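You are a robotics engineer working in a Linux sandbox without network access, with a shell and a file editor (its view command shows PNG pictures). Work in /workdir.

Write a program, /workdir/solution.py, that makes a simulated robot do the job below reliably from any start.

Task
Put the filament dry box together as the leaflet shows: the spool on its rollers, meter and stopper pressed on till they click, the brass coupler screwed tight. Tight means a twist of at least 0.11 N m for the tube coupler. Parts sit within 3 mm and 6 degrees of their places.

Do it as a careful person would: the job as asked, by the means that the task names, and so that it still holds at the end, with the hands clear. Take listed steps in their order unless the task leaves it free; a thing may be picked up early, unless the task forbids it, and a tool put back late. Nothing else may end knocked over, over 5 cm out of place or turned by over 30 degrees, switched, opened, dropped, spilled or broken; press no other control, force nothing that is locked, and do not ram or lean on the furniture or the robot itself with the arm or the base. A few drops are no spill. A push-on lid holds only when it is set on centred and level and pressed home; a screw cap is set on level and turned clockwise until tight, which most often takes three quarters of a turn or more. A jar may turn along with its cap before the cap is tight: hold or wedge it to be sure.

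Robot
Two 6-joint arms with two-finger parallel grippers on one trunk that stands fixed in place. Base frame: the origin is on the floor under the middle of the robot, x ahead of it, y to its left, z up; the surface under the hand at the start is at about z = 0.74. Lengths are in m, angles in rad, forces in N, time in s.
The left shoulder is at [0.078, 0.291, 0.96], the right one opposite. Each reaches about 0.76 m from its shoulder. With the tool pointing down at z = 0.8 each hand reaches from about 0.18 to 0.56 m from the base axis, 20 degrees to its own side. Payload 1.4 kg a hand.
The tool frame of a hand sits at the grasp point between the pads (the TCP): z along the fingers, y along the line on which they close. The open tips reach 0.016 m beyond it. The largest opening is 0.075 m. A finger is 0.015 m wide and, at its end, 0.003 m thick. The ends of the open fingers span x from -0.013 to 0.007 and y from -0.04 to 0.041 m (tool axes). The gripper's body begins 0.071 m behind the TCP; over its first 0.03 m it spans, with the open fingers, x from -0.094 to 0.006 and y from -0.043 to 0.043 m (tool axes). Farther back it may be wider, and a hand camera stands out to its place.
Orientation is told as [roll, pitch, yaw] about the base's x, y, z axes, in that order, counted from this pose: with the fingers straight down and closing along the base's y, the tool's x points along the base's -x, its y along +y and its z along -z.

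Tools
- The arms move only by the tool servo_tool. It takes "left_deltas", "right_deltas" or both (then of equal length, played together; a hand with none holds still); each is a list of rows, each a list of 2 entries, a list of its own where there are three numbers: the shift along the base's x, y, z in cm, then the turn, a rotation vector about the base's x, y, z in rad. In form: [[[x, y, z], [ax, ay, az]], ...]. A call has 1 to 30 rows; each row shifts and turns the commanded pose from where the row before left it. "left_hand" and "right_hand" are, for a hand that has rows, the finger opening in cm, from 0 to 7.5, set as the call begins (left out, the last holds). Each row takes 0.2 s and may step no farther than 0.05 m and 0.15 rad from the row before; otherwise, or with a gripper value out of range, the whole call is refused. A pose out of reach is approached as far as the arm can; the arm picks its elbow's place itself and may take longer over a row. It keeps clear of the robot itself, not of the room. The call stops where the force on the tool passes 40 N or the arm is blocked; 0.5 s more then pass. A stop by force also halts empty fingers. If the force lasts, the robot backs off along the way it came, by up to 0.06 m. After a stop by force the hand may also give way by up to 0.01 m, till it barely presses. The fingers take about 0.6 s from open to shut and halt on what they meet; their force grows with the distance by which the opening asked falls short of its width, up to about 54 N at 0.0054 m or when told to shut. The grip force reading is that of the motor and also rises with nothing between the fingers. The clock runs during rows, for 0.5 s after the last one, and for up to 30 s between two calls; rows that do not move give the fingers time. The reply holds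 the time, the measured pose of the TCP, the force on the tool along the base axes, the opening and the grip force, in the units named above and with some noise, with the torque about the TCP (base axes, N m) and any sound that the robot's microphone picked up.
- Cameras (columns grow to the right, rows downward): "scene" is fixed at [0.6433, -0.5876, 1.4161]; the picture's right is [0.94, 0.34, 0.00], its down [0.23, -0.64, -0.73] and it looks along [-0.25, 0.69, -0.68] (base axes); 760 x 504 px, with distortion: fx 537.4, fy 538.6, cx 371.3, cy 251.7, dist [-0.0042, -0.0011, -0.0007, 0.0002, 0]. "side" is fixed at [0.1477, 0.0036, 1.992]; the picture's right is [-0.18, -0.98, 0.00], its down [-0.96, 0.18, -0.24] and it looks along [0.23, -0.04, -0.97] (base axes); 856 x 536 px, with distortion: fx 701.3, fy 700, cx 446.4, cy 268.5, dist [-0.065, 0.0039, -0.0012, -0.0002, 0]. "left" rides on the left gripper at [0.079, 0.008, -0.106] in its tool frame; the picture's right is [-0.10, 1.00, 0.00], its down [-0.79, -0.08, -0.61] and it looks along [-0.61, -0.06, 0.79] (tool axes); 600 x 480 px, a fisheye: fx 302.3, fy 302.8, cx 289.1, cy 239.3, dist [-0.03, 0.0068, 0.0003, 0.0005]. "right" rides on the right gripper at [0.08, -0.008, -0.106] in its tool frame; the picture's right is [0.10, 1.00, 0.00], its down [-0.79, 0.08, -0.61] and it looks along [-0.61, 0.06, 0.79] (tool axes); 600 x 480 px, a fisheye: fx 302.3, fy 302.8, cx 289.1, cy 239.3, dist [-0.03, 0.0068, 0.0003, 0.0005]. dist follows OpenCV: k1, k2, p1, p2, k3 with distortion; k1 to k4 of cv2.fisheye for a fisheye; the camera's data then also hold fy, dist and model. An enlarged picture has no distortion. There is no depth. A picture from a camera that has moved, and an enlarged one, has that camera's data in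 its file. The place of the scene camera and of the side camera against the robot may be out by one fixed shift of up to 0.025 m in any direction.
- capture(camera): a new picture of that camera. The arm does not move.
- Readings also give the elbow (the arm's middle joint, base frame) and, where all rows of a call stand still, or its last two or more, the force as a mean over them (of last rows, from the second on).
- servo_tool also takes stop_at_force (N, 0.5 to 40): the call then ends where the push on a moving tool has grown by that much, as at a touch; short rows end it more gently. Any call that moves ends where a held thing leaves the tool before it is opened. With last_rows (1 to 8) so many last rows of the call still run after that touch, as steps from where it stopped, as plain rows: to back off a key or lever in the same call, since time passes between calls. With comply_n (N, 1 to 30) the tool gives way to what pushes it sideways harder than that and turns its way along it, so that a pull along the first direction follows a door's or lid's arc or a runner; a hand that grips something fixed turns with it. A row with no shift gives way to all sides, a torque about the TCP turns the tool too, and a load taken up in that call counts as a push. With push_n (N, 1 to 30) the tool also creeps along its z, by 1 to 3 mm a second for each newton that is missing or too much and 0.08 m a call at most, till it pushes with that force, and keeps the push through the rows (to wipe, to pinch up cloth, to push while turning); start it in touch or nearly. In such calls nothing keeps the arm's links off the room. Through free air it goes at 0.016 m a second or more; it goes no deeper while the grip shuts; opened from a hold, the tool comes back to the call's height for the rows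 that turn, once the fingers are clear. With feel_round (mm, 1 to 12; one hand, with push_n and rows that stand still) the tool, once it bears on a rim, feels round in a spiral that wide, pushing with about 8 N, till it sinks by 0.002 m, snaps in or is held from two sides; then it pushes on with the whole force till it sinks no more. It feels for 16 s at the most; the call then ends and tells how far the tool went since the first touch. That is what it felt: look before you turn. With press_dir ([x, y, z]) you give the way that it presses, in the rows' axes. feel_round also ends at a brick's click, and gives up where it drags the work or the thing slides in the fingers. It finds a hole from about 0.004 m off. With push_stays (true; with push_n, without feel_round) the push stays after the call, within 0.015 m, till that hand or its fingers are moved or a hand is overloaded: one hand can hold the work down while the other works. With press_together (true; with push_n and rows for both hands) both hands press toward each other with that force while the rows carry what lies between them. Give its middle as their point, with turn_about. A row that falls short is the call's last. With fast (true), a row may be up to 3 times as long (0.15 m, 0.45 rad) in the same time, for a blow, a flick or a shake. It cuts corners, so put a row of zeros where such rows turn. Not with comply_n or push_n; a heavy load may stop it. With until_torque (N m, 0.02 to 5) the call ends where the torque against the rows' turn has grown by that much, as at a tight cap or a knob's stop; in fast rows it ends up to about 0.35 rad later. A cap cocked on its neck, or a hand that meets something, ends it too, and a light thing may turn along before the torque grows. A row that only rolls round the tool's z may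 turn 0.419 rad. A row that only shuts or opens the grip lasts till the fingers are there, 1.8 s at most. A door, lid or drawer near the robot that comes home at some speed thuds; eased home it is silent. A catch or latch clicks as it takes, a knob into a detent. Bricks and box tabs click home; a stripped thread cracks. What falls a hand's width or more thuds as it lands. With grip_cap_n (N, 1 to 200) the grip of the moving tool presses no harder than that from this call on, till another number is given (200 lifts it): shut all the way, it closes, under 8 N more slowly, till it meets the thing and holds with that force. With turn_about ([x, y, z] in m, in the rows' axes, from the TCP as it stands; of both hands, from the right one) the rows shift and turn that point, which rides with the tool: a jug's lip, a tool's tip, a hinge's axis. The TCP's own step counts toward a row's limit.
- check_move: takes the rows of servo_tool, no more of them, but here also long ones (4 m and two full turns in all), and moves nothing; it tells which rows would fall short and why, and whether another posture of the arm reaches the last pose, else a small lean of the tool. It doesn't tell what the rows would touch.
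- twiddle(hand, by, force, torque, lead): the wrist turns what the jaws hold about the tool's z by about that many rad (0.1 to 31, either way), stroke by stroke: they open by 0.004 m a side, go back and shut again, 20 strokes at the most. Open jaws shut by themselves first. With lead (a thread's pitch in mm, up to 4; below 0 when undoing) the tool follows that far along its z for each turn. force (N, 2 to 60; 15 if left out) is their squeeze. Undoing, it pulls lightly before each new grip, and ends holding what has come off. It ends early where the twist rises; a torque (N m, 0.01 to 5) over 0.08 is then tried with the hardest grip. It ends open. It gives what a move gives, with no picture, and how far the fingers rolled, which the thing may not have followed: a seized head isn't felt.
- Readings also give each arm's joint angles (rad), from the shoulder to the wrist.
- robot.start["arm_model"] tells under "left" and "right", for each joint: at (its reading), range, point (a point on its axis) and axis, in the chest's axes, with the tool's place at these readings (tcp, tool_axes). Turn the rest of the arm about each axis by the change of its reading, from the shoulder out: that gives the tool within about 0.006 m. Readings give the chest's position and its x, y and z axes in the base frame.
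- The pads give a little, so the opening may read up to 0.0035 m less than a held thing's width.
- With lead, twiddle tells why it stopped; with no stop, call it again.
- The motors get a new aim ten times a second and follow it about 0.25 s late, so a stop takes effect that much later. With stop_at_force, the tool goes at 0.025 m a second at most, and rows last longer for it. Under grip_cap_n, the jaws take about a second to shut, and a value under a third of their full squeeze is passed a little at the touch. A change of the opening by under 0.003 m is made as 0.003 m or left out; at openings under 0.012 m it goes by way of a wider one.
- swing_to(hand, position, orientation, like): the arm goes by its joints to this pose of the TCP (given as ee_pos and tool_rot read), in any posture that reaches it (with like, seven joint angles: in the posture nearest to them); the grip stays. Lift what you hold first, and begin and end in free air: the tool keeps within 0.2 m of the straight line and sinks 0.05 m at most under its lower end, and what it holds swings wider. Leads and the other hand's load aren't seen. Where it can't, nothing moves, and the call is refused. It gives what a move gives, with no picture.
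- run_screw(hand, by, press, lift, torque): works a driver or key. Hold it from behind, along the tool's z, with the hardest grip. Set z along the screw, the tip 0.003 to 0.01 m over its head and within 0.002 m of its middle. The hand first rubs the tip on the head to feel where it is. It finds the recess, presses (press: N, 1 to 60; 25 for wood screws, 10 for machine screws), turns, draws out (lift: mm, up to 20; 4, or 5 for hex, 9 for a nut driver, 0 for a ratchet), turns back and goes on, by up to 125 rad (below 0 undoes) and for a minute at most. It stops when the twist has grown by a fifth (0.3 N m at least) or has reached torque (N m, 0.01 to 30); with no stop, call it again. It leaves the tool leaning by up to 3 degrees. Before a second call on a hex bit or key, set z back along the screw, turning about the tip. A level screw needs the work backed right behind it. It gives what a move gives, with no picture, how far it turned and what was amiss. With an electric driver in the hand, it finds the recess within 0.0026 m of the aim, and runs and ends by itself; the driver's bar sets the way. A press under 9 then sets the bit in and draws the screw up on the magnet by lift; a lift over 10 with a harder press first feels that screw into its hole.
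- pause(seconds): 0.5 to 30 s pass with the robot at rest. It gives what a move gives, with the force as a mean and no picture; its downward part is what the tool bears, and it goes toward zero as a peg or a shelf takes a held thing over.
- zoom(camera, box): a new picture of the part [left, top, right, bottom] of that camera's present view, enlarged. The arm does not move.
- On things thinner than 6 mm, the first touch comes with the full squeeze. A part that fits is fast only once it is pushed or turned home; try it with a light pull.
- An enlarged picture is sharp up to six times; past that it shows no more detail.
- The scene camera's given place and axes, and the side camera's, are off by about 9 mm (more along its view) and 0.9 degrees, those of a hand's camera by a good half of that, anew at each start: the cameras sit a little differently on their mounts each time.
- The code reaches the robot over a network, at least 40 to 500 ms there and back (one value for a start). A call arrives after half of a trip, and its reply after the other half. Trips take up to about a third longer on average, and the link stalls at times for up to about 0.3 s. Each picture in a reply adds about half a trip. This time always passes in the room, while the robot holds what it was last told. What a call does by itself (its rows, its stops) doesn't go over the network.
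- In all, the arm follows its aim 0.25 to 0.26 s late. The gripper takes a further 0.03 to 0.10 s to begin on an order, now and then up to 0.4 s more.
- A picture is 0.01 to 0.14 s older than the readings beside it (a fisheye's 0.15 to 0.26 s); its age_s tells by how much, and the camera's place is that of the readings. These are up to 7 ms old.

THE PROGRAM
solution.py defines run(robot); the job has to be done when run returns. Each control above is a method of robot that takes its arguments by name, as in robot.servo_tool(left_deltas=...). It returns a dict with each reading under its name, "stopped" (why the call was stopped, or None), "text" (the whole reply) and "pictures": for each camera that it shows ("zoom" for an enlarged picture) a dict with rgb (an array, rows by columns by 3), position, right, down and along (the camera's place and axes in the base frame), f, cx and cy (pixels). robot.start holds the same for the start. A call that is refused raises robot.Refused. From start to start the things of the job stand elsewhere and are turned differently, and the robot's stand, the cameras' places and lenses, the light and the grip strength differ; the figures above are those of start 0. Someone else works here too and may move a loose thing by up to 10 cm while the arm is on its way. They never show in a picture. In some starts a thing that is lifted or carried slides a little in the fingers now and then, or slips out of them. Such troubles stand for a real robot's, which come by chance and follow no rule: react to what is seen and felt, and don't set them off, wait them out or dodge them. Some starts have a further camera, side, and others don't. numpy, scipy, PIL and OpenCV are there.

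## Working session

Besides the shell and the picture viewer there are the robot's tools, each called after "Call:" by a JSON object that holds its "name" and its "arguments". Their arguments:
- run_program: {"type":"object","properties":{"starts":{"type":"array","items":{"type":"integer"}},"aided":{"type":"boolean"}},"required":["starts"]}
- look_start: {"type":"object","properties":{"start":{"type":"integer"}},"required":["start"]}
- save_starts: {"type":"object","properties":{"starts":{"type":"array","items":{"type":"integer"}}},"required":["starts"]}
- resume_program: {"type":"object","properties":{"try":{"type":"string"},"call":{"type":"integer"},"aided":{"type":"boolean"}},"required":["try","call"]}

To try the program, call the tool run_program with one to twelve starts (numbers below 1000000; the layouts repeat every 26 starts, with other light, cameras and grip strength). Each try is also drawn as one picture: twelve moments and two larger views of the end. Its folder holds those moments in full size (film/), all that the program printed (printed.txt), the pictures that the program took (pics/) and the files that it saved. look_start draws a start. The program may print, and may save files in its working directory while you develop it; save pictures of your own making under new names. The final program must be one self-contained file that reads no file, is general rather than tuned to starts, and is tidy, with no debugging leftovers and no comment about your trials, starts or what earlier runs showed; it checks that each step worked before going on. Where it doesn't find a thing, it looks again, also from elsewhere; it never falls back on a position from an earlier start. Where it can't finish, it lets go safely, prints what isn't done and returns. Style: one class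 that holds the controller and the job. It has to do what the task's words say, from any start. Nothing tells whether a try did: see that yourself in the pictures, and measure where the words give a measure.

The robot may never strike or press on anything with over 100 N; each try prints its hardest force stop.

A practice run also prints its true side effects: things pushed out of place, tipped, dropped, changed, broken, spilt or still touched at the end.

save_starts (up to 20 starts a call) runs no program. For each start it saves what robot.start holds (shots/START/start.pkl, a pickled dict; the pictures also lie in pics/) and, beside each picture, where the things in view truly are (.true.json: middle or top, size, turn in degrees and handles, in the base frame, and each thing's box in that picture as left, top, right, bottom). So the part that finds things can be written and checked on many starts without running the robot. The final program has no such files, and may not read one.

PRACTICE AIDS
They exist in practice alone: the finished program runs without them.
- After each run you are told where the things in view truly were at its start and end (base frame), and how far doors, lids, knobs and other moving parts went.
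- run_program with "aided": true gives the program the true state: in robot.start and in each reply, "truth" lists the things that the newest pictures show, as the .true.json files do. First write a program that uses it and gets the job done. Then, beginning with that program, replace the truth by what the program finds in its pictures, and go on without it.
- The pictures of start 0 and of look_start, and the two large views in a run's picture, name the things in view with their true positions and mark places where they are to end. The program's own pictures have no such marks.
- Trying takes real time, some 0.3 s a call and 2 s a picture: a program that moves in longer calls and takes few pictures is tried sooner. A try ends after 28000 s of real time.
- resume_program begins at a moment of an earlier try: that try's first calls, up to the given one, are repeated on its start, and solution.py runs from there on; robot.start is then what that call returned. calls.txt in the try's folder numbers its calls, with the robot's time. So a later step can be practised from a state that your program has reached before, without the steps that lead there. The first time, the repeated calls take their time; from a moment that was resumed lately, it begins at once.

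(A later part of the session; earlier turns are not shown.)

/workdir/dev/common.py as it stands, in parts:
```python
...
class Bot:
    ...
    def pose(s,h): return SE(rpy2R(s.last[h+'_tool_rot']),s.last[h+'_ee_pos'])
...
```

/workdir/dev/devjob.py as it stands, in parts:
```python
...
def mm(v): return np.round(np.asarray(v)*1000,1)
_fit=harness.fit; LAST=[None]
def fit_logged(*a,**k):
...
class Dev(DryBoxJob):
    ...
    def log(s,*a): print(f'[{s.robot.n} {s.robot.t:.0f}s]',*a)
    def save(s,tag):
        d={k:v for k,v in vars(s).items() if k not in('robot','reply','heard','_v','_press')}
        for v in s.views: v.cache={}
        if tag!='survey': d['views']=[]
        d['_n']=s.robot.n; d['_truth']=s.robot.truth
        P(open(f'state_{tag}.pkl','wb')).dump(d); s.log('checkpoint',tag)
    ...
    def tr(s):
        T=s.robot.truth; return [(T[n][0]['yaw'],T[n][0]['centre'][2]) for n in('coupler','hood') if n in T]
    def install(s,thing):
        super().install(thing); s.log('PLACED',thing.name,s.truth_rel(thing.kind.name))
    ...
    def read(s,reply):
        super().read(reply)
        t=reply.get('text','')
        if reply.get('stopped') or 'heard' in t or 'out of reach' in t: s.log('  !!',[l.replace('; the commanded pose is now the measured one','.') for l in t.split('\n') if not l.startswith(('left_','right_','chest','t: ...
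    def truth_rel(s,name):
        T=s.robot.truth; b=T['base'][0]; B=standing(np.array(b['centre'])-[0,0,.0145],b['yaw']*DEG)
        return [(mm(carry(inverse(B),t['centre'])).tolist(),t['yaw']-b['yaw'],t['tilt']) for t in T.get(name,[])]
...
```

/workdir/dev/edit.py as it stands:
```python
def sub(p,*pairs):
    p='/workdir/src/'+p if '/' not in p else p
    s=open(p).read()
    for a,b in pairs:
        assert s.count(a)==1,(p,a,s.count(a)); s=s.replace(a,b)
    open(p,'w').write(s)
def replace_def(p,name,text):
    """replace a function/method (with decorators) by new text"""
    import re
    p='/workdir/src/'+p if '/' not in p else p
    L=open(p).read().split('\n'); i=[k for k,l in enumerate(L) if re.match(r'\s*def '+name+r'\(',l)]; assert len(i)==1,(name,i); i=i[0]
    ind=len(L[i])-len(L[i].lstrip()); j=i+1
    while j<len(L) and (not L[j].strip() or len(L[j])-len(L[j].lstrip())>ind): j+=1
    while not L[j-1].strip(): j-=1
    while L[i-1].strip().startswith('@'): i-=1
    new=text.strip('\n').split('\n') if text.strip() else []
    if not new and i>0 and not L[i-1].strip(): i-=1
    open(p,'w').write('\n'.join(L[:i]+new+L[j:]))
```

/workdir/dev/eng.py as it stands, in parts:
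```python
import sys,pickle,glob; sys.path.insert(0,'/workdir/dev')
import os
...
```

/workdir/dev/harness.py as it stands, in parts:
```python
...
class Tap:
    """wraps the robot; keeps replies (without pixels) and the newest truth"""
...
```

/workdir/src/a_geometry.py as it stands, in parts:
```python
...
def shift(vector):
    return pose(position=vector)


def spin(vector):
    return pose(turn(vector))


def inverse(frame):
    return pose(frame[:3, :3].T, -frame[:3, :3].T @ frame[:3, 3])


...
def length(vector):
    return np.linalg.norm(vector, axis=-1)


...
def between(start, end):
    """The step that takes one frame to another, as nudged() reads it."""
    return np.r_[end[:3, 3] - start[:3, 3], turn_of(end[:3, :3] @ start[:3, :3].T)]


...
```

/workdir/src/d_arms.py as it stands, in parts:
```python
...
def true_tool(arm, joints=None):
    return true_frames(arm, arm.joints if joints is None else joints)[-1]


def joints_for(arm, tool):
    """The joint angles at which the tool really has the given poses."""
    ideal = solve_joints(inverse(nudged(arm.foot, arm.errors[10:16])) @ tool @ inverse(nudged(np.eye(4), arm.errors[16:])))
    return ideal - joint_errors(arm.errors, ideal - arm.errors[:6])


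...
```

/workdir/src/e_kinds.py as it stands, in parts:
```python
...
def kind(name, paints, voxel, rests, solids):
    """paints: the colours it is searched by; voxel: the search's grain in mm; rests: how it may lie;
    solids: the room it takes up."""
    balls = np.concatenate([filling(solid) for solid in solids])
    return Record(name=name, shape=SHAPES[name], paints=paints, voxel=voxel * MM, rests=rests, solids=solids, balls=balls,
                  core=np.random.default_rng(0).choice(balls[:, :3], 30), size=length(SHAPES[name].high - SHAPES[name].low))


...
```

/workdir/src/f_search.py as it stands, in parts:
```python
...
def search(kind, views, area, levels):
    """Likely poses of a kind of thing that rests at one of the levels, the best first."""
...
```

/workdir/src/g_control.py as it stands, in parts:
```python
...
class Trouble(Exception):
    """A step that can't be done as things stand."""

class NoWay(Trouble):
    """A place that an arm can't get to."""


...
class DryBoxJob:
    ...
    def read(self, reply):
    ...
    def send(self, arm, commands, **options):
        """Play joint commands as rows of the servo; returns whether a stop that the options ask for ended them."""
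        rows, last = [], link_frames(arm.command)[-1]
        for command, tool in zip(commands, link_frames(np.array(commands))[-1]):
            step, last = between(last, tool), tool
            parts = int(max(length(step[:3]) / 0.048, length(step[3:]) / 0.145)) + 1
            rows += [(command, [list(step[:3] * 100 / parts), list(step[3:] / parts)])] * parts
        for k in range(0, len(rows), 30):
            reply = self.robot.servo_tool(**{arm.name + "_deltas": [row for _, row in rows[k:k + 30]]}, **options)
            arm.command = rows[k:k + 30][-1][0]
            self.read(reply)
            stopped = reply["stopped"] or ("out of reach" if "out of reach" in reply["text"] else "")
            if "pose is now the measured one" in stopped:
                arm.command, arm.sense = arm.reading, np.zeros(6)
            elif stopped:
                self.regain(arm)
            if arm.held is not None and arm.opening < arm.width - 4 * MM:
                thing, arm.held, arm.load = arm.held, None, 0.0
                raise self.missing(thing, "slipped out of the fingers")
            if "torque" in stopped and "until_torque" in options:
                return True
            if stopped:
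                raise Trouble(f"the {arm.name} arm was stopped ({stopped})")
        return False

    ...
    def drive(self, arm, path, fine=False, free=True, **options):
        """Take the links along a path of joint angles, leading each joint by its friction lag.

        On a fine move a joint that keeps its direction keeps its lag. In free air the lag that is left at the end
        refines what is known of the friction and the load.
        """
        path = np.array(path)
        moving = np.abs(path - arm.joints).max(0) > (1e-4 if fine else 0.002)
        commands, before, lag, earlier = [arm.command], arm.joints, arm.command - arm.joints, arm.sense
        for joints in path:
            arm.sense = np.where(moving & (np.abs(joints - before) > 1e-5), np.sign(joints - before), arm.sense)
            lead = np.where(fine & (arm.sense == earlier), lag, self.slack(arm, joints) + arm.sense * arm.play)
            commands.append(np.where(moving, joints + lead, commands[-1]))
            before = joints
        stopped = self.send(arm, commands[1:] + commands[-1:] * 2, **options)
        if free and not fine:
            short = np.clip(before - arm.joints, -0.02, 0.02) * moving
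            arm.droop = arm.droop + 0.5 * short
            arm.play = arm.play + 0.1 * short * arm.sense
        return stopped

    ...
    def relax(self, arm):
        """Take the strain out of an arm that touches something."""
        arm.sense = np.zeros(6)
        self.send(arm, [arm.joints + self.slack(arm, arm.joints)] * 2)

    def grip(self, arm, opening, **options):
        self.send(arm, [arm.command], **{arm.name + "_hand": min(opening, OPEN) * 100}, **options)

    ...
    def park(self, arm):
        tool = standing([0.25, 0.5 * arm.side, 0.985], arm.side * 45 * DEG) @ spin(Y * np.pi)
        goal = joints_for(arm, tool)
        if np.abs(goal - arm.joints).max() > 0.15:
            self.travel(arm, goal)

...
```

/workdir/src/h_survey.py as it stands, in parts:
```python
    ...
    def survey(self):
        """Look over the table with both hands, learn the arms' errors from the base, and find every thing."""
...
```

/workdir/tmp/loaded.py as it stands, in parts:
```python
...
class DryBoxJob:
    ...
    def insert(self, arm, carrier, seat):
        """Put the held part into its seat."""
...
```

```bash
cd /workdir
python3 - <<'E'
import sys,re; sys.path.insert(0,'/workdir/dev')
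from edit import *
sub('src/g_control.py',('''        if free and not fine:
            short =''','''        astray = between(true_tool(arm), true_tool(arm, before))
        if free and (length(astray[:3]) > 0.016 or length(astray[3:]) > 0.09):
            self.relax(arm)
            raise Bump(f"the {arm.name} hand met something")
        if free and not fine:
            short ='''),
('''class NoWay(Trouble):''','''class Bump(Trouble):
    """A touch where none was expected."""


class NoWay(Trouble):'''),
('''                raise Trouble(f"the {arm.name} arm was stopped ({stopped})")''','''                raise Bump(f"the {arm.name} arm was stopped ({stopped})")'''))
sub('dev/devjob.py',('''    def truth_rel(s,name):''','''    def watch(s):
        old=getattr(s,'_seen',None) or {}; s._seen={k:[np.array(t['centre']) for t in v] for k,v in s.robot.truth.items()}
        busy=[a.held.kind.name for a in s.arms if a.held is not None]; last=getattr(s,'_busy',{}); last.update({b:s.robot.n for b in busy}); s._busy=last
        for k,v in s._seen.items():
            for p in v:
                if k in old and len(old[k])==len(v) and s.robot.n-last.get(k,-9)>1 and min(length(p-o) for o in old[k])>0.006: s.log('  MOVED',k,'to',mm(p),'from',[mm(o).tolist() for o in old[k]])
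    def truth_rel(s,name):'''),
("        super().read(reply)\n","        super().read(reply); s.watch()\n"))
E
cat > solution.py <<'E'
import sys; sys.path.insert(0,'/workdir/dev')
from devjob import *
class X(Dev):
    def screw(s,arm):
        r=super().screw(arm)
        if r:
            s.log('PROBE',s.reply['text'][-400:])
            s.grip(arm,0,grip_cap_n=50); s.relax(arm); axis=shift(arm.held.pose[:3,3]); T=true_tool(arm); q=arm.joints; c=arm.command
            for k in range(1,19):
                goal=c+joints_for(arm,axis@spin(-Z*k*0.014)@inverse(axis)@T)-joints_for(arm,T)
                s.send(arm,[goal]*3); s.log('  probe',k*14,'turned',mm(between(T,true_tool(arm))[5]),'T',mm(arm.torque).round(),s.tr())
                if 'crack' in s.heard: break
        return r
def run(robot):
    sys.stdout=open('log.txt','w',buffering=1)
    job=X(Tap(robot))
    try:
        job.survey(); job.save('survey')
        for n in ("roller 1","roller 2","cartridge 1","cartridge 2","spool","hood","stopper","meter","coupler"): job.install(job.things[n])
        for a in job.arms: job.park(a)
    except Exception: traceback.print_exc(file=sys.stdout)
    finally: job.robot.save(); job.save('end')
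E
python3 -c "
import sys; sys.path.insert(0,'dev')
import devjob"; cat > dev/sm.py <<'E'
"""summary of a run: sm.py runs/NNN_startS ..."""
import sys,re
for f in sys.argv[1:]:
    print('==',f); line=''
    for l in open(f+'/log.txt'):
        l=l.rstrip(); m=re.match(r'\[(\d+) (\d+)s\] +(.*)',l); b=m.group(3) if m else l
        if b.startswith('TAKE'):
            w=b.split(); print(line) if line else 0; line=f"{m.group(1)} {' '.join(w[1:]).replace('cost ','c').replace('width ','w').replace('tilt ','t')}:"
        elif b.startswith(('dip:','lower:')): line+=' '+b[0]+re.sub(r' +',' ',re.search(r'\[.*?\]',b).group(0)).replace('[ ','[')
        elif b.startswith('PLACED'): line+=' OK'
        elif b.startswith('!!'): line+=' '+b[3:150]
        elif b.startswith('stroke'): line+=' s'+b.split()[1][0]
        elif b.startswith(('Trying','FIND','MOVED','found','checkpoint end','Not ','Done')) or 'Error' in b or 'harness.' in b: line+='\n   '+(m.group(1)+' '+m.group(2)+'s ' if m else '')+b[:170]
    print(line)
E
```

```text
(no output)
```

Call:
{"name": "run_program", "arguments": {"starts": [5,12], "aided": true}}

```text
start 5: the program ran to its end; ended at 734 s after 411 calls; force stops 0; side effects: none; picture: runs/022_start5/film.png
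truly, at the start (base frame, m): roller base middle [0.456, 0.033, 0.76], turned 12.0 degrees; spool roller middle [0.299, -0.294, 0.754], turned 42.0 degrees; desiccant cartridge middle [0.311, -0.078, 0.775], turned -109.0 degrees; spool roller middle [0.334, -0.226, 0.759], turned -88.0 degrees; desiccant cartridge middle [0.523, -0.09, 0.775], turned 101.0 degrees; sample spool middle [0.439, -0.247, 0.806], turned 125.0 degrees; clear hood middle [0.417, 0.233, 0.829], turned -19.0 degrees; humidity meter middle [0.282, 0.007, 0.754], turned 152.0 degrees; outlet stopper middle [0.282, 0.263, 0.754], turned -129.0 degrees; tube coupler middle [0.365, 0.121, 0.755], turned 14.0 degrees; roller rest middle [0.333, -0.195, 0.752], turned -88.0 degrees; dry box kit board middle [0.401, 0.003, 0.743], turned -88.0 degrees; spool cradle middle [0.489, -0.194, 0.753], turned -88.0 degrees; folded blue t-shirt middle [0.405, 0.445, 0.771], turned -89.0 degrees; folded blue t-shirt middle [0.415, 0.45, 0.75], turned -91.0 degrees
truly, at the end (base frame, m): roller base middle [0.459, 0.035, 0.76], turned 12.0 degrees; spool roller middle [0.423, 0.027, 0.768], turned -168.0 degrees; desiccant cartridge middle [0.383, 0.019, 0.783], turned 12.0 degrees; spool roller middle [0.495, 0.042, 0.768], turned 12.0 degrees; desiccant cartridge middle [0.536, 0.05, 0.783], turned -168.0 degrees; sample spool middle [0.459, 0.036, 0.825], turned -168.0 degrees; clear hood middle [0.46, 0.035, 0.837], turned -168.0 degrees; humidity meter middle [0.282, 0.007, 0.754], turned 152.0 degrees; outlet stopper middle [0.41, 0.047, 0.905], turned -163.0 degrees; tube coupler middle [0.366, 0.121, 0.755], turned 14.0 degrees; dry box kit board middle [0.401, 0.003, 0.743], turned -88.0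 degrees; folded blue t-shirt middle [0.405, 0.445, 0.771], turned -89.0 degrees; folded blue t-shirt middle [0.415, 0.45, 0.75], turned -91.0 degrees; roller rest middle [0.334, -0.194, 0.752], turned -88.0 degrees; spool cradle middle [0.49, -0.193, 0.753], turned -87.0 degrees; dry box leaflet middle [0.732, -0.025, 0.873], turned -84.0 degrees

start 12: the program ran to its end; ended at 1264 s after 527 calls; force stops 0; side effects: none; picture: runs/022_start12/film.png
truly, at the start (base frame, m): roller base middle [0.384, -0.154, 0.76], turned -63.0 degrees; spool roller middle [0.33, -0.308, 0.759], turned -91.0 degrees; desiccant cartridge middle [0.55, -0.089, 0.775], turned 145.0 degrees; spool roller middle [0.385, -0.434, 0.753], turned -19.0 degrees; desiccant cartridge middle [0.27, -0.424, 0.775], turned -129.0 degrees; sample spool middle [0.485, -0.345, 0.809], turned -91.0 degrees; clear hood middle [0.438, 0.061, 0.829], turned -1.0 degrees; humidity meter middle [0.252, -0.218, 0.753], turned 82.0 degrees; outlet stopper middle [0.547, -0.201, 0.754], turned -154.0 degrees; tube coupler middle [0.295, -0.011, 0.755], turned 180.0 degrees; roller rest middle [0.33, -0.337, 0.752], turned -91.0 degrees; dry box kit board middle [0.409, -0.144, 0.743], turned -91.0 degrees; spool cradle middle [0.485, -0.345, 0.753], turned -91.0 degrees; folded blue t-shirt middle [0.405, 0.295, 0.771], turned -89.0 degrees; folded blue t-shirt middle [0.415, 0.299, 0.75], turned -91.0 degrees; blue t-shirt middle [0.438, -0.649, 0.777], its own corners (two of the hem, then the upper outer ends) [[0.414, -0.678, 0.745], [0.425, -0.619, 0.745], [0.408, -0.56, 0.745], [0.484, -0.695, 0.745]], the middle of its top edge [0.452, -0.622, 0.804], 19% lying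 open
truly, at the end (base frame, m): roller base middle [0.388, -0.153, 0.76], turned -62.0 degrees; spool roller middle [0.37, -0.122, 0.768], turned -62.0 degrees; desiccant cartridge middle [0.356, -0.084, 0.788], turned 118.0 degrees; spool roller middle [0.405, -0.185, 0.768], turned 118.0 degrees; desiccant cartridge middle [0.426, -0.222, 0.783], turned -61.0 degrees; sample spool middle [0.501, -0.121, 0.771], turned -132.0 degrees; clear hood middle [0.535, -0.093, 0.79], turned -70.0 degrees; humidity meter middle [0.577, -0.011, 0.79], turned -70.0 degrees; outlet stopper middle [0.614, -0.113, 0.812], turned 110.0 degrees; tube coupler middle [0.626, -0.14, 0.774], turned 110.0 degrees; roller rest middle [0.33, -0.337, 0.752], turned -91.0 degrees; blue t-shirt middle [0.438, -0.649, 0.777], its own corners (two of the hem, then the upper outer ends) [[0.414, -0.678, 0.745], [0.425, -0.619, 0.745], [0.408, -0.56, 0.745], [0.484, -0.695, 0.745]], the middle of its top edge [0.452, -0.622, 0.804], 19% lying open; shirt basket middle [0.43, -0.64, 0.77], turned -90.0 degrees; dry box kit board middle [0.409, -0.144, 0.743], turned -91.0 degrees; spool cradle middle [0.486, -0.345, 0.753], turned -91.0 degrees; dry box leaflet middle [0.73, -0.208, 0.873], turned -92.0 degrees
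```

```bash
cd /workdir && python3 dev/sm.py runs/022_start5 runs/022_start12 | cut -c1-330
```

```text
== runs/022_start5
47 roller 1 right c0.68 w16 t6 to base: d[-0.6 -0.1 14.2] l[0.1 1. 5.2] OK
72 roller 2 left c2.70 w16 t11 to base:
   Trying again: the left arm doesn't reach there.
80 roller 2 left c2.59 w16 t18 to base: d[-2.2 1.1 11.9] l[1.5 -1.5 8.4] d[0.8 -1. 18. ] l[-0.9 1.2 3.6] OK
118 cartridge 1 right c0.11 w22 t1 to base: d[0. -0.6 15.5] l[-0.6 0.7 2.9] OK
148 cartridge 2 right c2.93 w22 t19 to board: l[0.1 0. 0.9]
166 cartridge 2 left c0.66 w50 t20 to base: d[-1.7 -0.1 14.7] l[4. 0.7 -0.8] OK
200 spool right c0.18 w44 t3 to base: d[-0.3 0.3 3.8] l[-0.3 0.5 -1.1] OK
230 hood left c0.74 w44 t35 to base: d[-1. -0.2 20.7] l[-1.2 -0.5 1.9] OK
272 stopper left c0.30 w17 t0 to hood: d[-0.1 -0. 7.4] l[-0.1 0.3 6.5] d[-0.7 0. 6.6] l[-0.3 0.1 6. ] d[-0.3 -0.5 6.4] l[0. -0.3 5.7]
339 stopper left c0.34 w17 t9 to hood: d[0.2 0.3 5.4] l[0.1 -1.5 3.9]
371 stopper left c0.57 w17 t10 to hood:
   Trying again: the left arm doesn't reach there.
376 stopper right c1.19 w17 t10 to hood: d[-0.6 0.4 7. ] l[-0.1 0.4 0.7] ['heard: snap']
   harness.Trouble: the stopper could not be fitted
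   411 734s checkpoint end
== runs/022_start12
40 roller 1 right c0.22 w16 t7 to base: d[-1.7 -0.6 14.1] l[0.6 0.4 -0.5] OK
71 roller 2 right c0.00 w16 t1 to base: d[-2. -1.3 15.2] l[-0.6 -0.7 -0.9] OK
100 cartridge 1 right c0.00 w22 t1 to base: d[-0.2 0.5 14.5] l[-0.4 -0.1 1.5] OK
125 cartridge 2 right c0.48 w22 t19 to base: d[-0.6 -0.9 13.2] l[-0.1 -0.1 1. ] OK
151 spool right c0.00 w44 t2 to base: d[-0.3 -0.5 1. ] l[-0.2 0.6 0.7] OK
179 hood right c0.73 w44 t31 to base: d[0.6 0.2 19.1] l[0.3 0.1 -1.4] OK
221 stopper right c0.37 w17 t0 to hood: d[0.1 -0.2 5.2] l[0.3 -0.3 -0.1] ['heard: snap'] OK
255 meter right c0.81 w41 t27 to hood: d[1.2 0.2 4.1] l[1.8 0.4 1.5] ['heard: snap'] OK
288 coupler right c0.46 w22 t3 to hood: d[0.2 1. 11.3] l[2. -0.4 7.2] d[1.1 -0.6 4.4] l[1.3 -1.2 4.7] sF sF sF sF sF sF sF sF sF sF sF sF sF sF sF sF sF sF ['stopped in row 21 (right hand): the held thing left the tool.']
   Trying again: the coupler slipped out of the fingers.
   424 977s FIND coupler [ 431.4 -205.8  904.1]
   432 993s found [ 429.9 -219.2  905.1] z-axis [0.03, -0.04, 1.0] [([0.433, -0.218, 0.906], 0)]
432 coupler right c0.36 w22 t7 to hood:
   442 1020s MOVED base to [ 393. -171.  760.] from [[385.0, -156.0, 760.0]]
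   442 1020s MOVED roller to [ 377. -138.  768.] from [[368.0, -123.0, 768.0], [401.0, -189.0, 768.0]]
   442 1020s MOVED roller to [ 408. -204.  768.] from [[368.0, -123.0, 768.0], [401.0, -189.0, 768.0]]
   442 1020s MOVED cartridge to [ 360. -100.  783.] from [[351.0, -86.0, 783.0], [421.0, -226.0, 783.0]]
   442 1020s MOVED cartridge to [ 427. -241.  783.] from [[351.0, -86.0, 783.0], [421.0, -226.0, 783.0]]
   442 1020s MOVED spool to [ 391. -172.  825.] from [[383.0, -157.0, 825.0]]
   442 1020s MOVED hood to [ 387. -163.  852.] from [[385.0, -157.0, 837.0]]
   442 1020s MOVED meter to [ 356. -100.  911.] from [[357.0, -102.0, 905.0]]
   442 1020s MOVED stopper to [ 382. -207.  924.] from [[386.0, -208.0, 905.0]]
   444 1028s MOVED hood to [ 382. -168.  851.] from [[387.0, -163.0, 852.0]]
   444 1028s MOVED meter to [ 346. -109.  912.] from [[356.0, -100.0, 911.0]]
   444 1028s MOVED stopper to [ 373. -216.  920.] from [[382.0, -207.0, 924.0]]
   445 1031s MOVED hood to [ 390. -162.  848.] from [[382.0, -168.0, 851.0]]
   445 1031s MOVED meter to [ 360. -100.  908.] from [[346.0, -109.0, 912.0]]
   445 1031s MOVED stopper to [ 387. -206.  920.] from [[373.0, -216.0, 920.0]]
   451 1041s MOVED base to [ 394. -164.  760.] from [[393.0, -171.0, 760.0]]
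   451 1041s MOVED roller to [ 377. -132.  768.] from [[377.0, -138.0, 768.0], [408.0, -204.0, 768.0]]
   451 1041s MOVED roller to [ 410. -197.  768.] from [[377.0, -138.0, 768.0], [408.0, -204.0, 768.0]]
   451 1041s MOVED cartridge to [359. -94. 783.] from [[360.0, -100.0, 783.0], [427.0, -241.0, 783.0]]
   451 1041s MOVED cartridge to [ 430. -233.  783.] from [[360.0, -100.0, 783.0], [427.0, -241.0, 783.0]]
   451 1041s MOVED spool to [ 392. -165.  825.] from [[391.0, -172.0, 825.0]]
   451 1041s MOVED hood to [ 390. -154.  848.] from [[389.0, -161.0, 848.0]]
   451 1041s MOVED meter to [358. -92. 908.] from [[360.0, -98.0, 908.0]]
   451 1041s MOVED stopper to [ 388. -198.  919.] from [[387.0, -205.0, 920.0]] d[3.2 -3. 13.3]
   458 1053s MOVED base to [ 389. -151.  760.] from [[394.0, -163.0, 760.0]]
   458 1053s MOVED roller to [ 371. -119.  768.] from [[377.0, -131.0, 768.0], [410.0, -195.0, 768.0]]
   458 1053s MOVED roller to [ 406. -183.  768.] from [[377.0, -131.0, 768.0], [410.0, -195.0, 768.0]]
   458 1053s MOVED cartridge to [352. -82. 783.] from [[359.0, -93.0, 783.0], [430.0, -232.0, 783.0]]
   458 1053s MOVED cartridge to [ 427. -219.  783.] from [[359.0, -93.0, 783.0], [430.0, -232.0, 783.0]]
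   458 1053s MOVED spool to [ 387. -152.  825.] from [[392.0, -164.0, 825.0]]
   458 1053s MOVED hood to [ 386. -143.  846.] from [[391.0, -155.0, 846.0]]
   458 1053s MOVED meter to [353. -84. 908.] from [[360.0, -95.0, 908.0]]
   458 1053s MOVED stopper to [ 386. -189.  917.] from [[390.0, -201.0, 917.0]] l[-0.2 9.2 14.8]
   Trying again: the hood is not where it was.
   462 1060s MOVED hood to [ 387. -147.  875.] from [[385.0, -144.0, 848.0]]
   462 1060s MOVED meter to [353. -84. 932.] from [[351.0, -84.0, 909.0]]
   462 1060s MOVED stopper to [ 384. -189.  948.] from [[384.0, -189.0, 920.0]]
   463 1065s MOVED hood to [357. -58. 875.] from [[387.0, -147.0, 875.0]]
   463 1065s MOVED meter to [336.  31. 881.] from [[353.0, -84.0, 932.0]]
   463 1065s MOVED stopper to [333. -50. 955.] from [[384.0, -189.0, 948.0]] ['stopped in row 15 (right hand): the held thing left the tool.']
   Trying again: the coupler slipped out of the fingers.
   463 1065s FIND hood [ 383.5 -143.4  756.2]
   464 1068s MOVED cartridge to [356. -85. 788.] from [[352.0, -83.0, 783.0], [427.0, -219.0, 783.0]]
   464 1068s MOVED spool to [ 392. -152.  830.] from [[386.0, -150.0, 826.0]]
   464 1068s MOVED hood to [411. -92. 871.] from [[357.0, -58.0, 875.0]]
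   464 1068s MOVED meter to [432.  -8. 901.] from [[336.0, 31.0, 881.0]]
   464 1068s MOVED stopper to [ 429. -105.  952.] from [[333.0, -50.0, 955.0]]
   482 1116s found [456.4 -63.9 827.6] z-axis [-0.14, -0.04, 0.99] [([0.411, -0.092, 0.871], 38)]
   482 1116s FIND coupler [350.  -30.1 946.2]
   485 1136s MOVED spool to [ 501. -121.  771.] from [[392.0, -152.0, 830.0]]
   485 1136s MOVED hood to [535. -93. 790.] from [[411.0, -92.0, 871.0]]
   485 1136s MOVED meter to [577. -11. 790.] from [[432.0, -8.0, 901.0]]
   485 1136s MOVED stopper to [ 614. -113.  812.] from [[429.0, -105.0, 952.0]]
   485 1136s MOVED coupler to [ 626. -140.  774.] from [[468.0, -133.0, 947.0]]
   Trying again: the coupler was not found.
   harness.Trouble: the coupler could not be fitted
   527 1263s checkpoint end
```

```bash
cd /workdir && sed -n '/TAKE coupler/,/FIND/p' runs/022_start12/log.txt | grep -E "stroke|!!|hold|refit" | cut -c1-190 | head -40; sed -n '/TAKE stopper/,$p' runs/022_start5/log.txt | grep -vE "settle" | cut -c1-150 | head -48
```

```text
[291 602s]   refit coupler sup 0.54 seen 0.69 moved [ -0.5  -0.5   1.6   4.7 -56.2 -13.7]
[294 607s]   refit coupler sup 0.43 seen 0.63 moved [ 0.   0.  -1.2 -3.5 -2.2  3.2]
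[299 616s]   hold open 20.9 sup 0.51 seen 0.54 moved [  1.2  -0.   -1.6  -7.4 -89.6  -0.3]
[302 627s]   hold open 20.9 sup 0.53 seen 0.54 moved [ 0.1 -0.1 -0.2 -3.  -4.4  1.3]
[303 627s]   refit hood sup 0.46 seen 0.19 moved [ 0.9 -1.4 -0.6  1.   1.7 -2.3]
[305 630s]   hold open 20.9 sup 0.54 seen 0.54 moved [ 0.1 -0.  -0.1 -1.1  1.6  3.3]
[306 630s]   refit hood sup 0.47 seen 0.16 moved [ 0.2  0.  -0.1 -0.8 -0.7  0.4]
[318 650s]   hold open 20.5 sup 0.50 seen 0.58 moved [ -0.3   0.1   2.2  -8.3 -51.6  -2.4]
[319 650s]   refit hood sup 0.29 seen 0.21 moved [-0.4 -4.   2.1 18.  19.8  9.4]
[321 655s]   hold open 20.5 sup 0.48 seen 0.58 moved [ 0.  -0.   0.  -0.1  1.2 -2.6]
[322 655s]   refit hood sup 0.20 seen 0.20 moved [ -9.   -8.5  -0.3 -19.3  -4.5  -6.7]
[328 673s]   stroke False [   2.6    0.3   -0.3   -7.8    4.4 -861.4] F [-4.6 -1.8 -1.1] T [-10.  60.  60.] [(-149.0, 0.909), (-63.0, 0.837)]
[333 689s]   stroke False [    3.6     2.     -0.8   -11.3     5.2 -1037.6] F [-4.3 -1.7  0.1] T [-20. 110.  60.] [(152.0, 0.909), (-63.0, 0.837)]
[338 706s]   stroke False [    3.5     1.5    -0.8    -3.2     7.6 -1044.6] F [-4.3 -1.2 -0. ] T [-40.  30.  60.] [(93.0, 0.909), (-63.0, 0.837)]
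[343 722s]   stroke False [    4.3     1.5    -0.5    -2.2     7.9 -1044.6] F [-4.4 -1.5  0. ] T [-20.  80. 110.] [(33.0, 0.909), (-62.0, 0.838)]
[348 738s]   stroke False [    4.4     1.8    -1.     -7.8     8.3 -1043.9] F [-4.9 -1.8 -0.1] T [10. 40. 90.] [(-27.0, 0.908), (-63.0, 0.837)]
[353 756s]   stroke False [    5.      1.4    -0.8    -0.5     9.6 -1043.8] F [-3.8 -1.2  0.1] T [-20.  60.  50.] [(-87.0, 0.908), (-63.0, 0.837)]
[358 772s]   stroke False [    4.      1.3    -0.6     3.7    14.1 -1045.1] F [-4.9 -0.9  0.3] T [-10. -40.  70.] [(-146.0, 0.908), (-63.0, 0.837)]
[363 788s]   stroke False [    4.      1.5    -1.     -3.9     9.8 -1036.9] F [-4.6 -1.7  0.1] T [-30.  40. 110.] [(154.0, 0.908), (-63.0, 0.837)]
[368 805s]   stroke False [    4.      1.5    -0.4    -5.5    11.2 -1045. ] F [-3.5 -1.1  0.1] T [-60.  30.  60.] [(94.0, 0.908), (-63.0, 0.837)]
[373 821s]   stroke False [    3.7     1.7    -0.9    -5.      5.8 -1044.5] F [-4.5 -1.5  0.1] T [ 0. 50. 90.] [(34.0, 0.908), (-63.0, 0.838)]
[378 838s]   stroke False [    4.1     1.4    -0.5     1.5    13.4 -1045.1] F [-3.8 -1.2  0. ] T [-60.  70.  50.] [(-26.0, 0.907), (-63.0, 0.837)]
[383 854s]   stroke False [    4.7     1.6    -0.6    -5.     13.7 -1041.3] F [-4.9 -1.3  0.1] T [20. 80. 90.] [(-86.0, 0.907), (-63.0, 0.837)]
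[388 870s]   stroke False [    4.      1.8    -1.     -3.2     7.4 -1048.6] F [-4.7 -1.7 -0.3] T [-10.  40.  70.] [(-146.0, 0.907), (-63.0, 0.837)]
[393 887s]   stroke False [    4.2     1.5    -0.8    -0.9    10.4 -1046.8] F [-4.1 -1.6 -0.3] T [-20.  70.  80.] [(154.0, 0.907), (-63.0, 0.838)]
[400 907s]   stroke False [    3.5     1.4    -0.4    -4.8    12.3 -1048.2] F [-4.3 -1.3 -0.2] T [-30.  60.  80.] [(94.0, 0.907), (-63.0, 0.838)]
[406 924s]   stroke False [    4.      1.5    -1.     -4.5    12.7 -1034.2] F [-4.5 -1.4 -0. ] T [-30. 100.  60.] [(35.0, 0.906), (-63.0, 0.837)]
[411 940s]   stroke False [    3.9     1.5    -0.6    -4.2     7.1 -1048.6] F [-4.6 -1.3 -0.1] T [30. 90. 70.] [(-26.0, 0.906), (-63.0, 0.838)]
[416 956s]   stroke False [    4.      1.9    -1.     -4.1     9.7 -1034.9] F [-4.3 -1.3 -0.2] T [-10.  20. 210.] [(-85.0, 0.906), (-63.0, 0.837)]
[421 972s]   !! ['stopped in row 21 (right hand): the held thing left the tool.']
[435 1007s]   refit coupler sup 0.64 seen 0.62 moved [  0.3   0.7   1.7 -57.6 -32.   -3.2]
[438 1011s]   refit coupler sup 0.58 seen 0.50 moved [ 0.3  0.3 -1.1  2.2  1.9 -1.5]
[443 1020s]   hold open 20.5 sup 0.54 seen 0.52 moved [   1.1    0.    -0.1   -9.1 -142.9   -0.3]
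[446 1031s]   hold open 20.1 sup 0.61 seen 0.56 moved [ 2.6 -0.   3.2 10.4 59.2 -5.7]
[447 1031s]   refit hood sup 0.03 seen 0.24 moved [ -4.   -7.1   0.3   2.2  43.1 -14.3]
[449 1036s]   hold open 20.1 sup 0.59 seen 0.57 moved [  1.   -0.   -1.3  -2.6 -43.7   1.3]
[450 1036s]   refit hood sup 0.25 seen 0.14 moved [ -6.5  -5.8   3.9 -28.1  29.9  44.9]
[460 1055s]   hold open 20.1 sup 0.59 seen 0.58 moved [ 0.6 -0.1 -0.2 14.9 -0.8 -4.4]
[461 1055s]   refit hood sup 0.20 seen 0.16 moved [-4.1 -6.1  4.4 -2.5  2.  15.1]
[463 1065s]   !! ['stopped in row 15 (right hand): the held thing left the tool.']
[272 528s] TAKE stopper left cost 0.30 width 17 tilt 0 to hood
[274 535s]   refit stopper sup 0.60 seen 0.72 moved [ 1.1  0.8  3.2 -5.3 12.  -1.8]
[279 541s]   refit stopper sup 0.58 seen 0.71 moved [-1.1  0.4 -1.   2.4  4.7  0.6]
[283 546s]   hold open 16.0 sup 0.54 seen 0.48 moved [-2.3 -0.3  0.8  3.6  1.8 -2.1]
[285 553s]   hold open 16.0 sup 0.51 seen 0.48 moved [ 0.8  0.1 -1.5 -1.7 -8.8 -0.9]
[286 553s]   refit hood sup 0.48 seen 0.22 moved [-2.   0.4 -1.5  8.4  0.6  1.8]
[288 555s]   hold open 16.0 sup 0.50 seen 0.48 moved [ 0.1  0.  -0.2  0.5 -0.7 -0.3]
[289 555s]   refit hood sup 0.47 seen 0.19 moved [-0.   0.7  0.1  8.2  5.5  1. ]
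[296 565s]   dip: off [-0.1 -0.   7.4] rim 8.2
[298 568s]   lower: off [-0.1  0.3  6.5] F [-2.  -0.8  8.1] 2 steps
[300 570s]   hold open 16.0 sup 0.50 seen 0.49 moved [-0.  -0.   0.   1.  -5.2 -0.1]
[301 570s]   refit hood sup 0.47 seen 0.22 moved [-0.9  1.4 -0.3  2.9  2.1 -0.7]
[303 572s]   hold open 16.0 sup 0.48 seen 0.49 moved [ 0.1  0.  -0.1  0.2 -0.9 -0.7]
[304 572s]   refit hood sup 0.45 seen 0.20 moved [ 0.8 -1.2  1.4 -2.6 -1.4  0.7]
[311 581s]   dip: off [-0.7  0.   6.6] rim 8.2
[313 584s]   lower: off [-0.3  0.1  6. ] F [-0.7 -1.7  6.8] 2 steps
[315 586s]   hold open 16.0 sup 0.50 seen 0.48 moved [-0.  -0.  -0.   0.6 -4.9  0.7]
[316 586s]   refit hood sup 0.46 seen 0.22 moved [-0.9  1.8 -1.2  3.8  1.6 -0.4]
[318 588s]   hold open 16.0 sup 0.48 seen 0.49 moved [ 0.   0.  -0.  -0.4  0.4  0.3]
[319 588s]   refit hood sup 0.46 seen 0.19 moved [ 1.1 -1.9  1.2 -3.6 -1.1  0.3]
[325 597s]   dip: off [-0.3 -0.5  6.4] rim 8.2
[327 600s]   lower: off [ 0.  -0.3  5.7] F [ 2.1 -2.8 10.1] 2 steps
[328 601s]    press [ 0.   0.1 -0. ] [-0.6 -0.8 -0. ] F [ 1.3 -3.2 10.2] T [-20. 140. -60.] lead [ 18.  13.  43. -38. -19. -11.]
[329 603s]    press [-1.1 -1.3 -0.2] [-1.7  1.1 -1.1] F [-0.4  0.3  7.5] T [-40.  70.   0.] lead [  5.  26.  27.  -1. -31.   6.]
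[330 604s]    press [-1.5 -1.2 -1.3] [-2.2  4.  -1.2] F [-0.1  0.5 11.4] T [ 0. 70.  0.] lead [  6.  56.  44.  -5. -55.   7.]
[331 606s]    press [-1.8 -1.6 -2.8] [-1.8  6.2 -1.4] F [ 0.4 -0.  18.3] T [ 30. 150.  10.] lead [  9.  82.  68. -13. -78.   9.]
[332 608s]    press [-2.7 -0.7 -5.1] [ 1.1 10.2 -1.3] F [ 0.8 -1.  24.1] T [ 70. 220.  30.] lead [ 11. 104.  85. -23. -96.  10.]
[333 609s]    press [-3.3 -0.3 -7.8] [ 0.6 13.  -1.1] F [ 0.  -1.5 28.4] T [140. 230.  40.] lead [  12.  128.  103.  -34. -112.   10.]
[334 611s]    press [ -3.6  -0.6 -11.4] [-0.6 11.4 -3.2] F [ 0.2 -2.  33. ] T [150. 290.  70.] lead [  14.  148.  112.  -40. -125.   10.]
[335 612s]    press [-0.3  0.   0.5] [-10.4 -16.1  -0.1] F [-3.1  2.   2.7] T [ 10. -30. -10.] lead [ 0. 12.  6.  1. -8.  5.]
[339 617s]   refit hood sup 0.25 seen 0.17 moved [ -9.3  -2.4  -2.7 -10.3   8.7  -3.8]
[339 617s]   refit stopper sup 0.02 seen 0.66 moved [-4.9 -3.9 -1.4 22.1 49.  75.9]
[339 617s] TAKE stopper left cost 0.34 width 17 tilt 9 to hood
[341 625s]   refit stopper sup 0.04 seen 0.63 moved [  -1.2   -6.7    3.3 -166.4   59.6  -27.1]
[344 630s]   refit stopper sup 0.26 seen 0.58 moved [ -0.5  -0.9  -3.8  41.7 168.8  39.5]
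[348 636s]   hold open 16.2 sup 0.28 seen 0.46 moved [  0.9  -0.2  -0.8  14.7   1.3 -12.6]
[350 639s]   hold open 16.2 sup 0.32 seen 0.49 moved [  1.8   0.2   0.1   1.3 150.7  -0.9]
[351 639s]   refit hood sup 0.48 seen 0.30 moved [ 1.6 -0.5  2.2 -8.4 -0.5  0.9]
[353 642s]   hold open 16.2 sup 0.32 seen 0.49 moved [ 0.2  0.1 -0.2  5.   7.1 -5.8]
[354 642s]   refit hood sup 0.59 seen 0.20 moved [ 0.9 -1.4 -0.1 -9.1 -5.  -0.6]
[357 647s]   dip: off [0.2 0.3 5.4] rim 8.2
[359 650s]   lower: off [ 0.1 -1.5  3.9] F [-0.1  0.9  8.8] 2 steps
[360 651s]    press [ 0.1 -0.3 -0. ] [-2.5 -3.6 -2. ] F [0.  0.6 9.2] T [ 60. 150.  30.] lead [ -9.  17.  31. -22.  21.  18.]
[361 654s]    press [-1.6 -1.4 -0.5] [-2.   1.3 -5. ] F [-0.8  0.2  7.1] T [ 30.  30. -20.] lead [ 6. 27. 26. 61. 11.  2.]
[362 655s]    press [-2.3 -0.8 -2. ] [ 3.1  4.4 -5.9] F [-0.7 -0.1 11.4] T [ 30. 110. -20.] lead [ 9. 55. 53. 93. 18.  1.]
[363 657s]    press [-3.8  0.4 -3.9] [ 6.6 11.8 -4.4] F [-0.7 -0.1 18.1] T [ 60. 150. -20.] lead [ 11.  83.  83. 115.  27.   1.]
[364 659s]    press [-5.9  1.7 -8.2] [10.7 18.2 -7.1] F [-0.8  0.  24.6] T [ 70. 170. -20.] lead [ 13. 107. 102. 130.  36.  -1.]
[365 660s]    press [ -6.8   1.5 -13.1] [ 8.1 22.4 -2.3] F [-1.6  1.2 30.2] T [ 30. 180. -40.] lead [ 15. 133. 124. 142.  45.   4.]
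```

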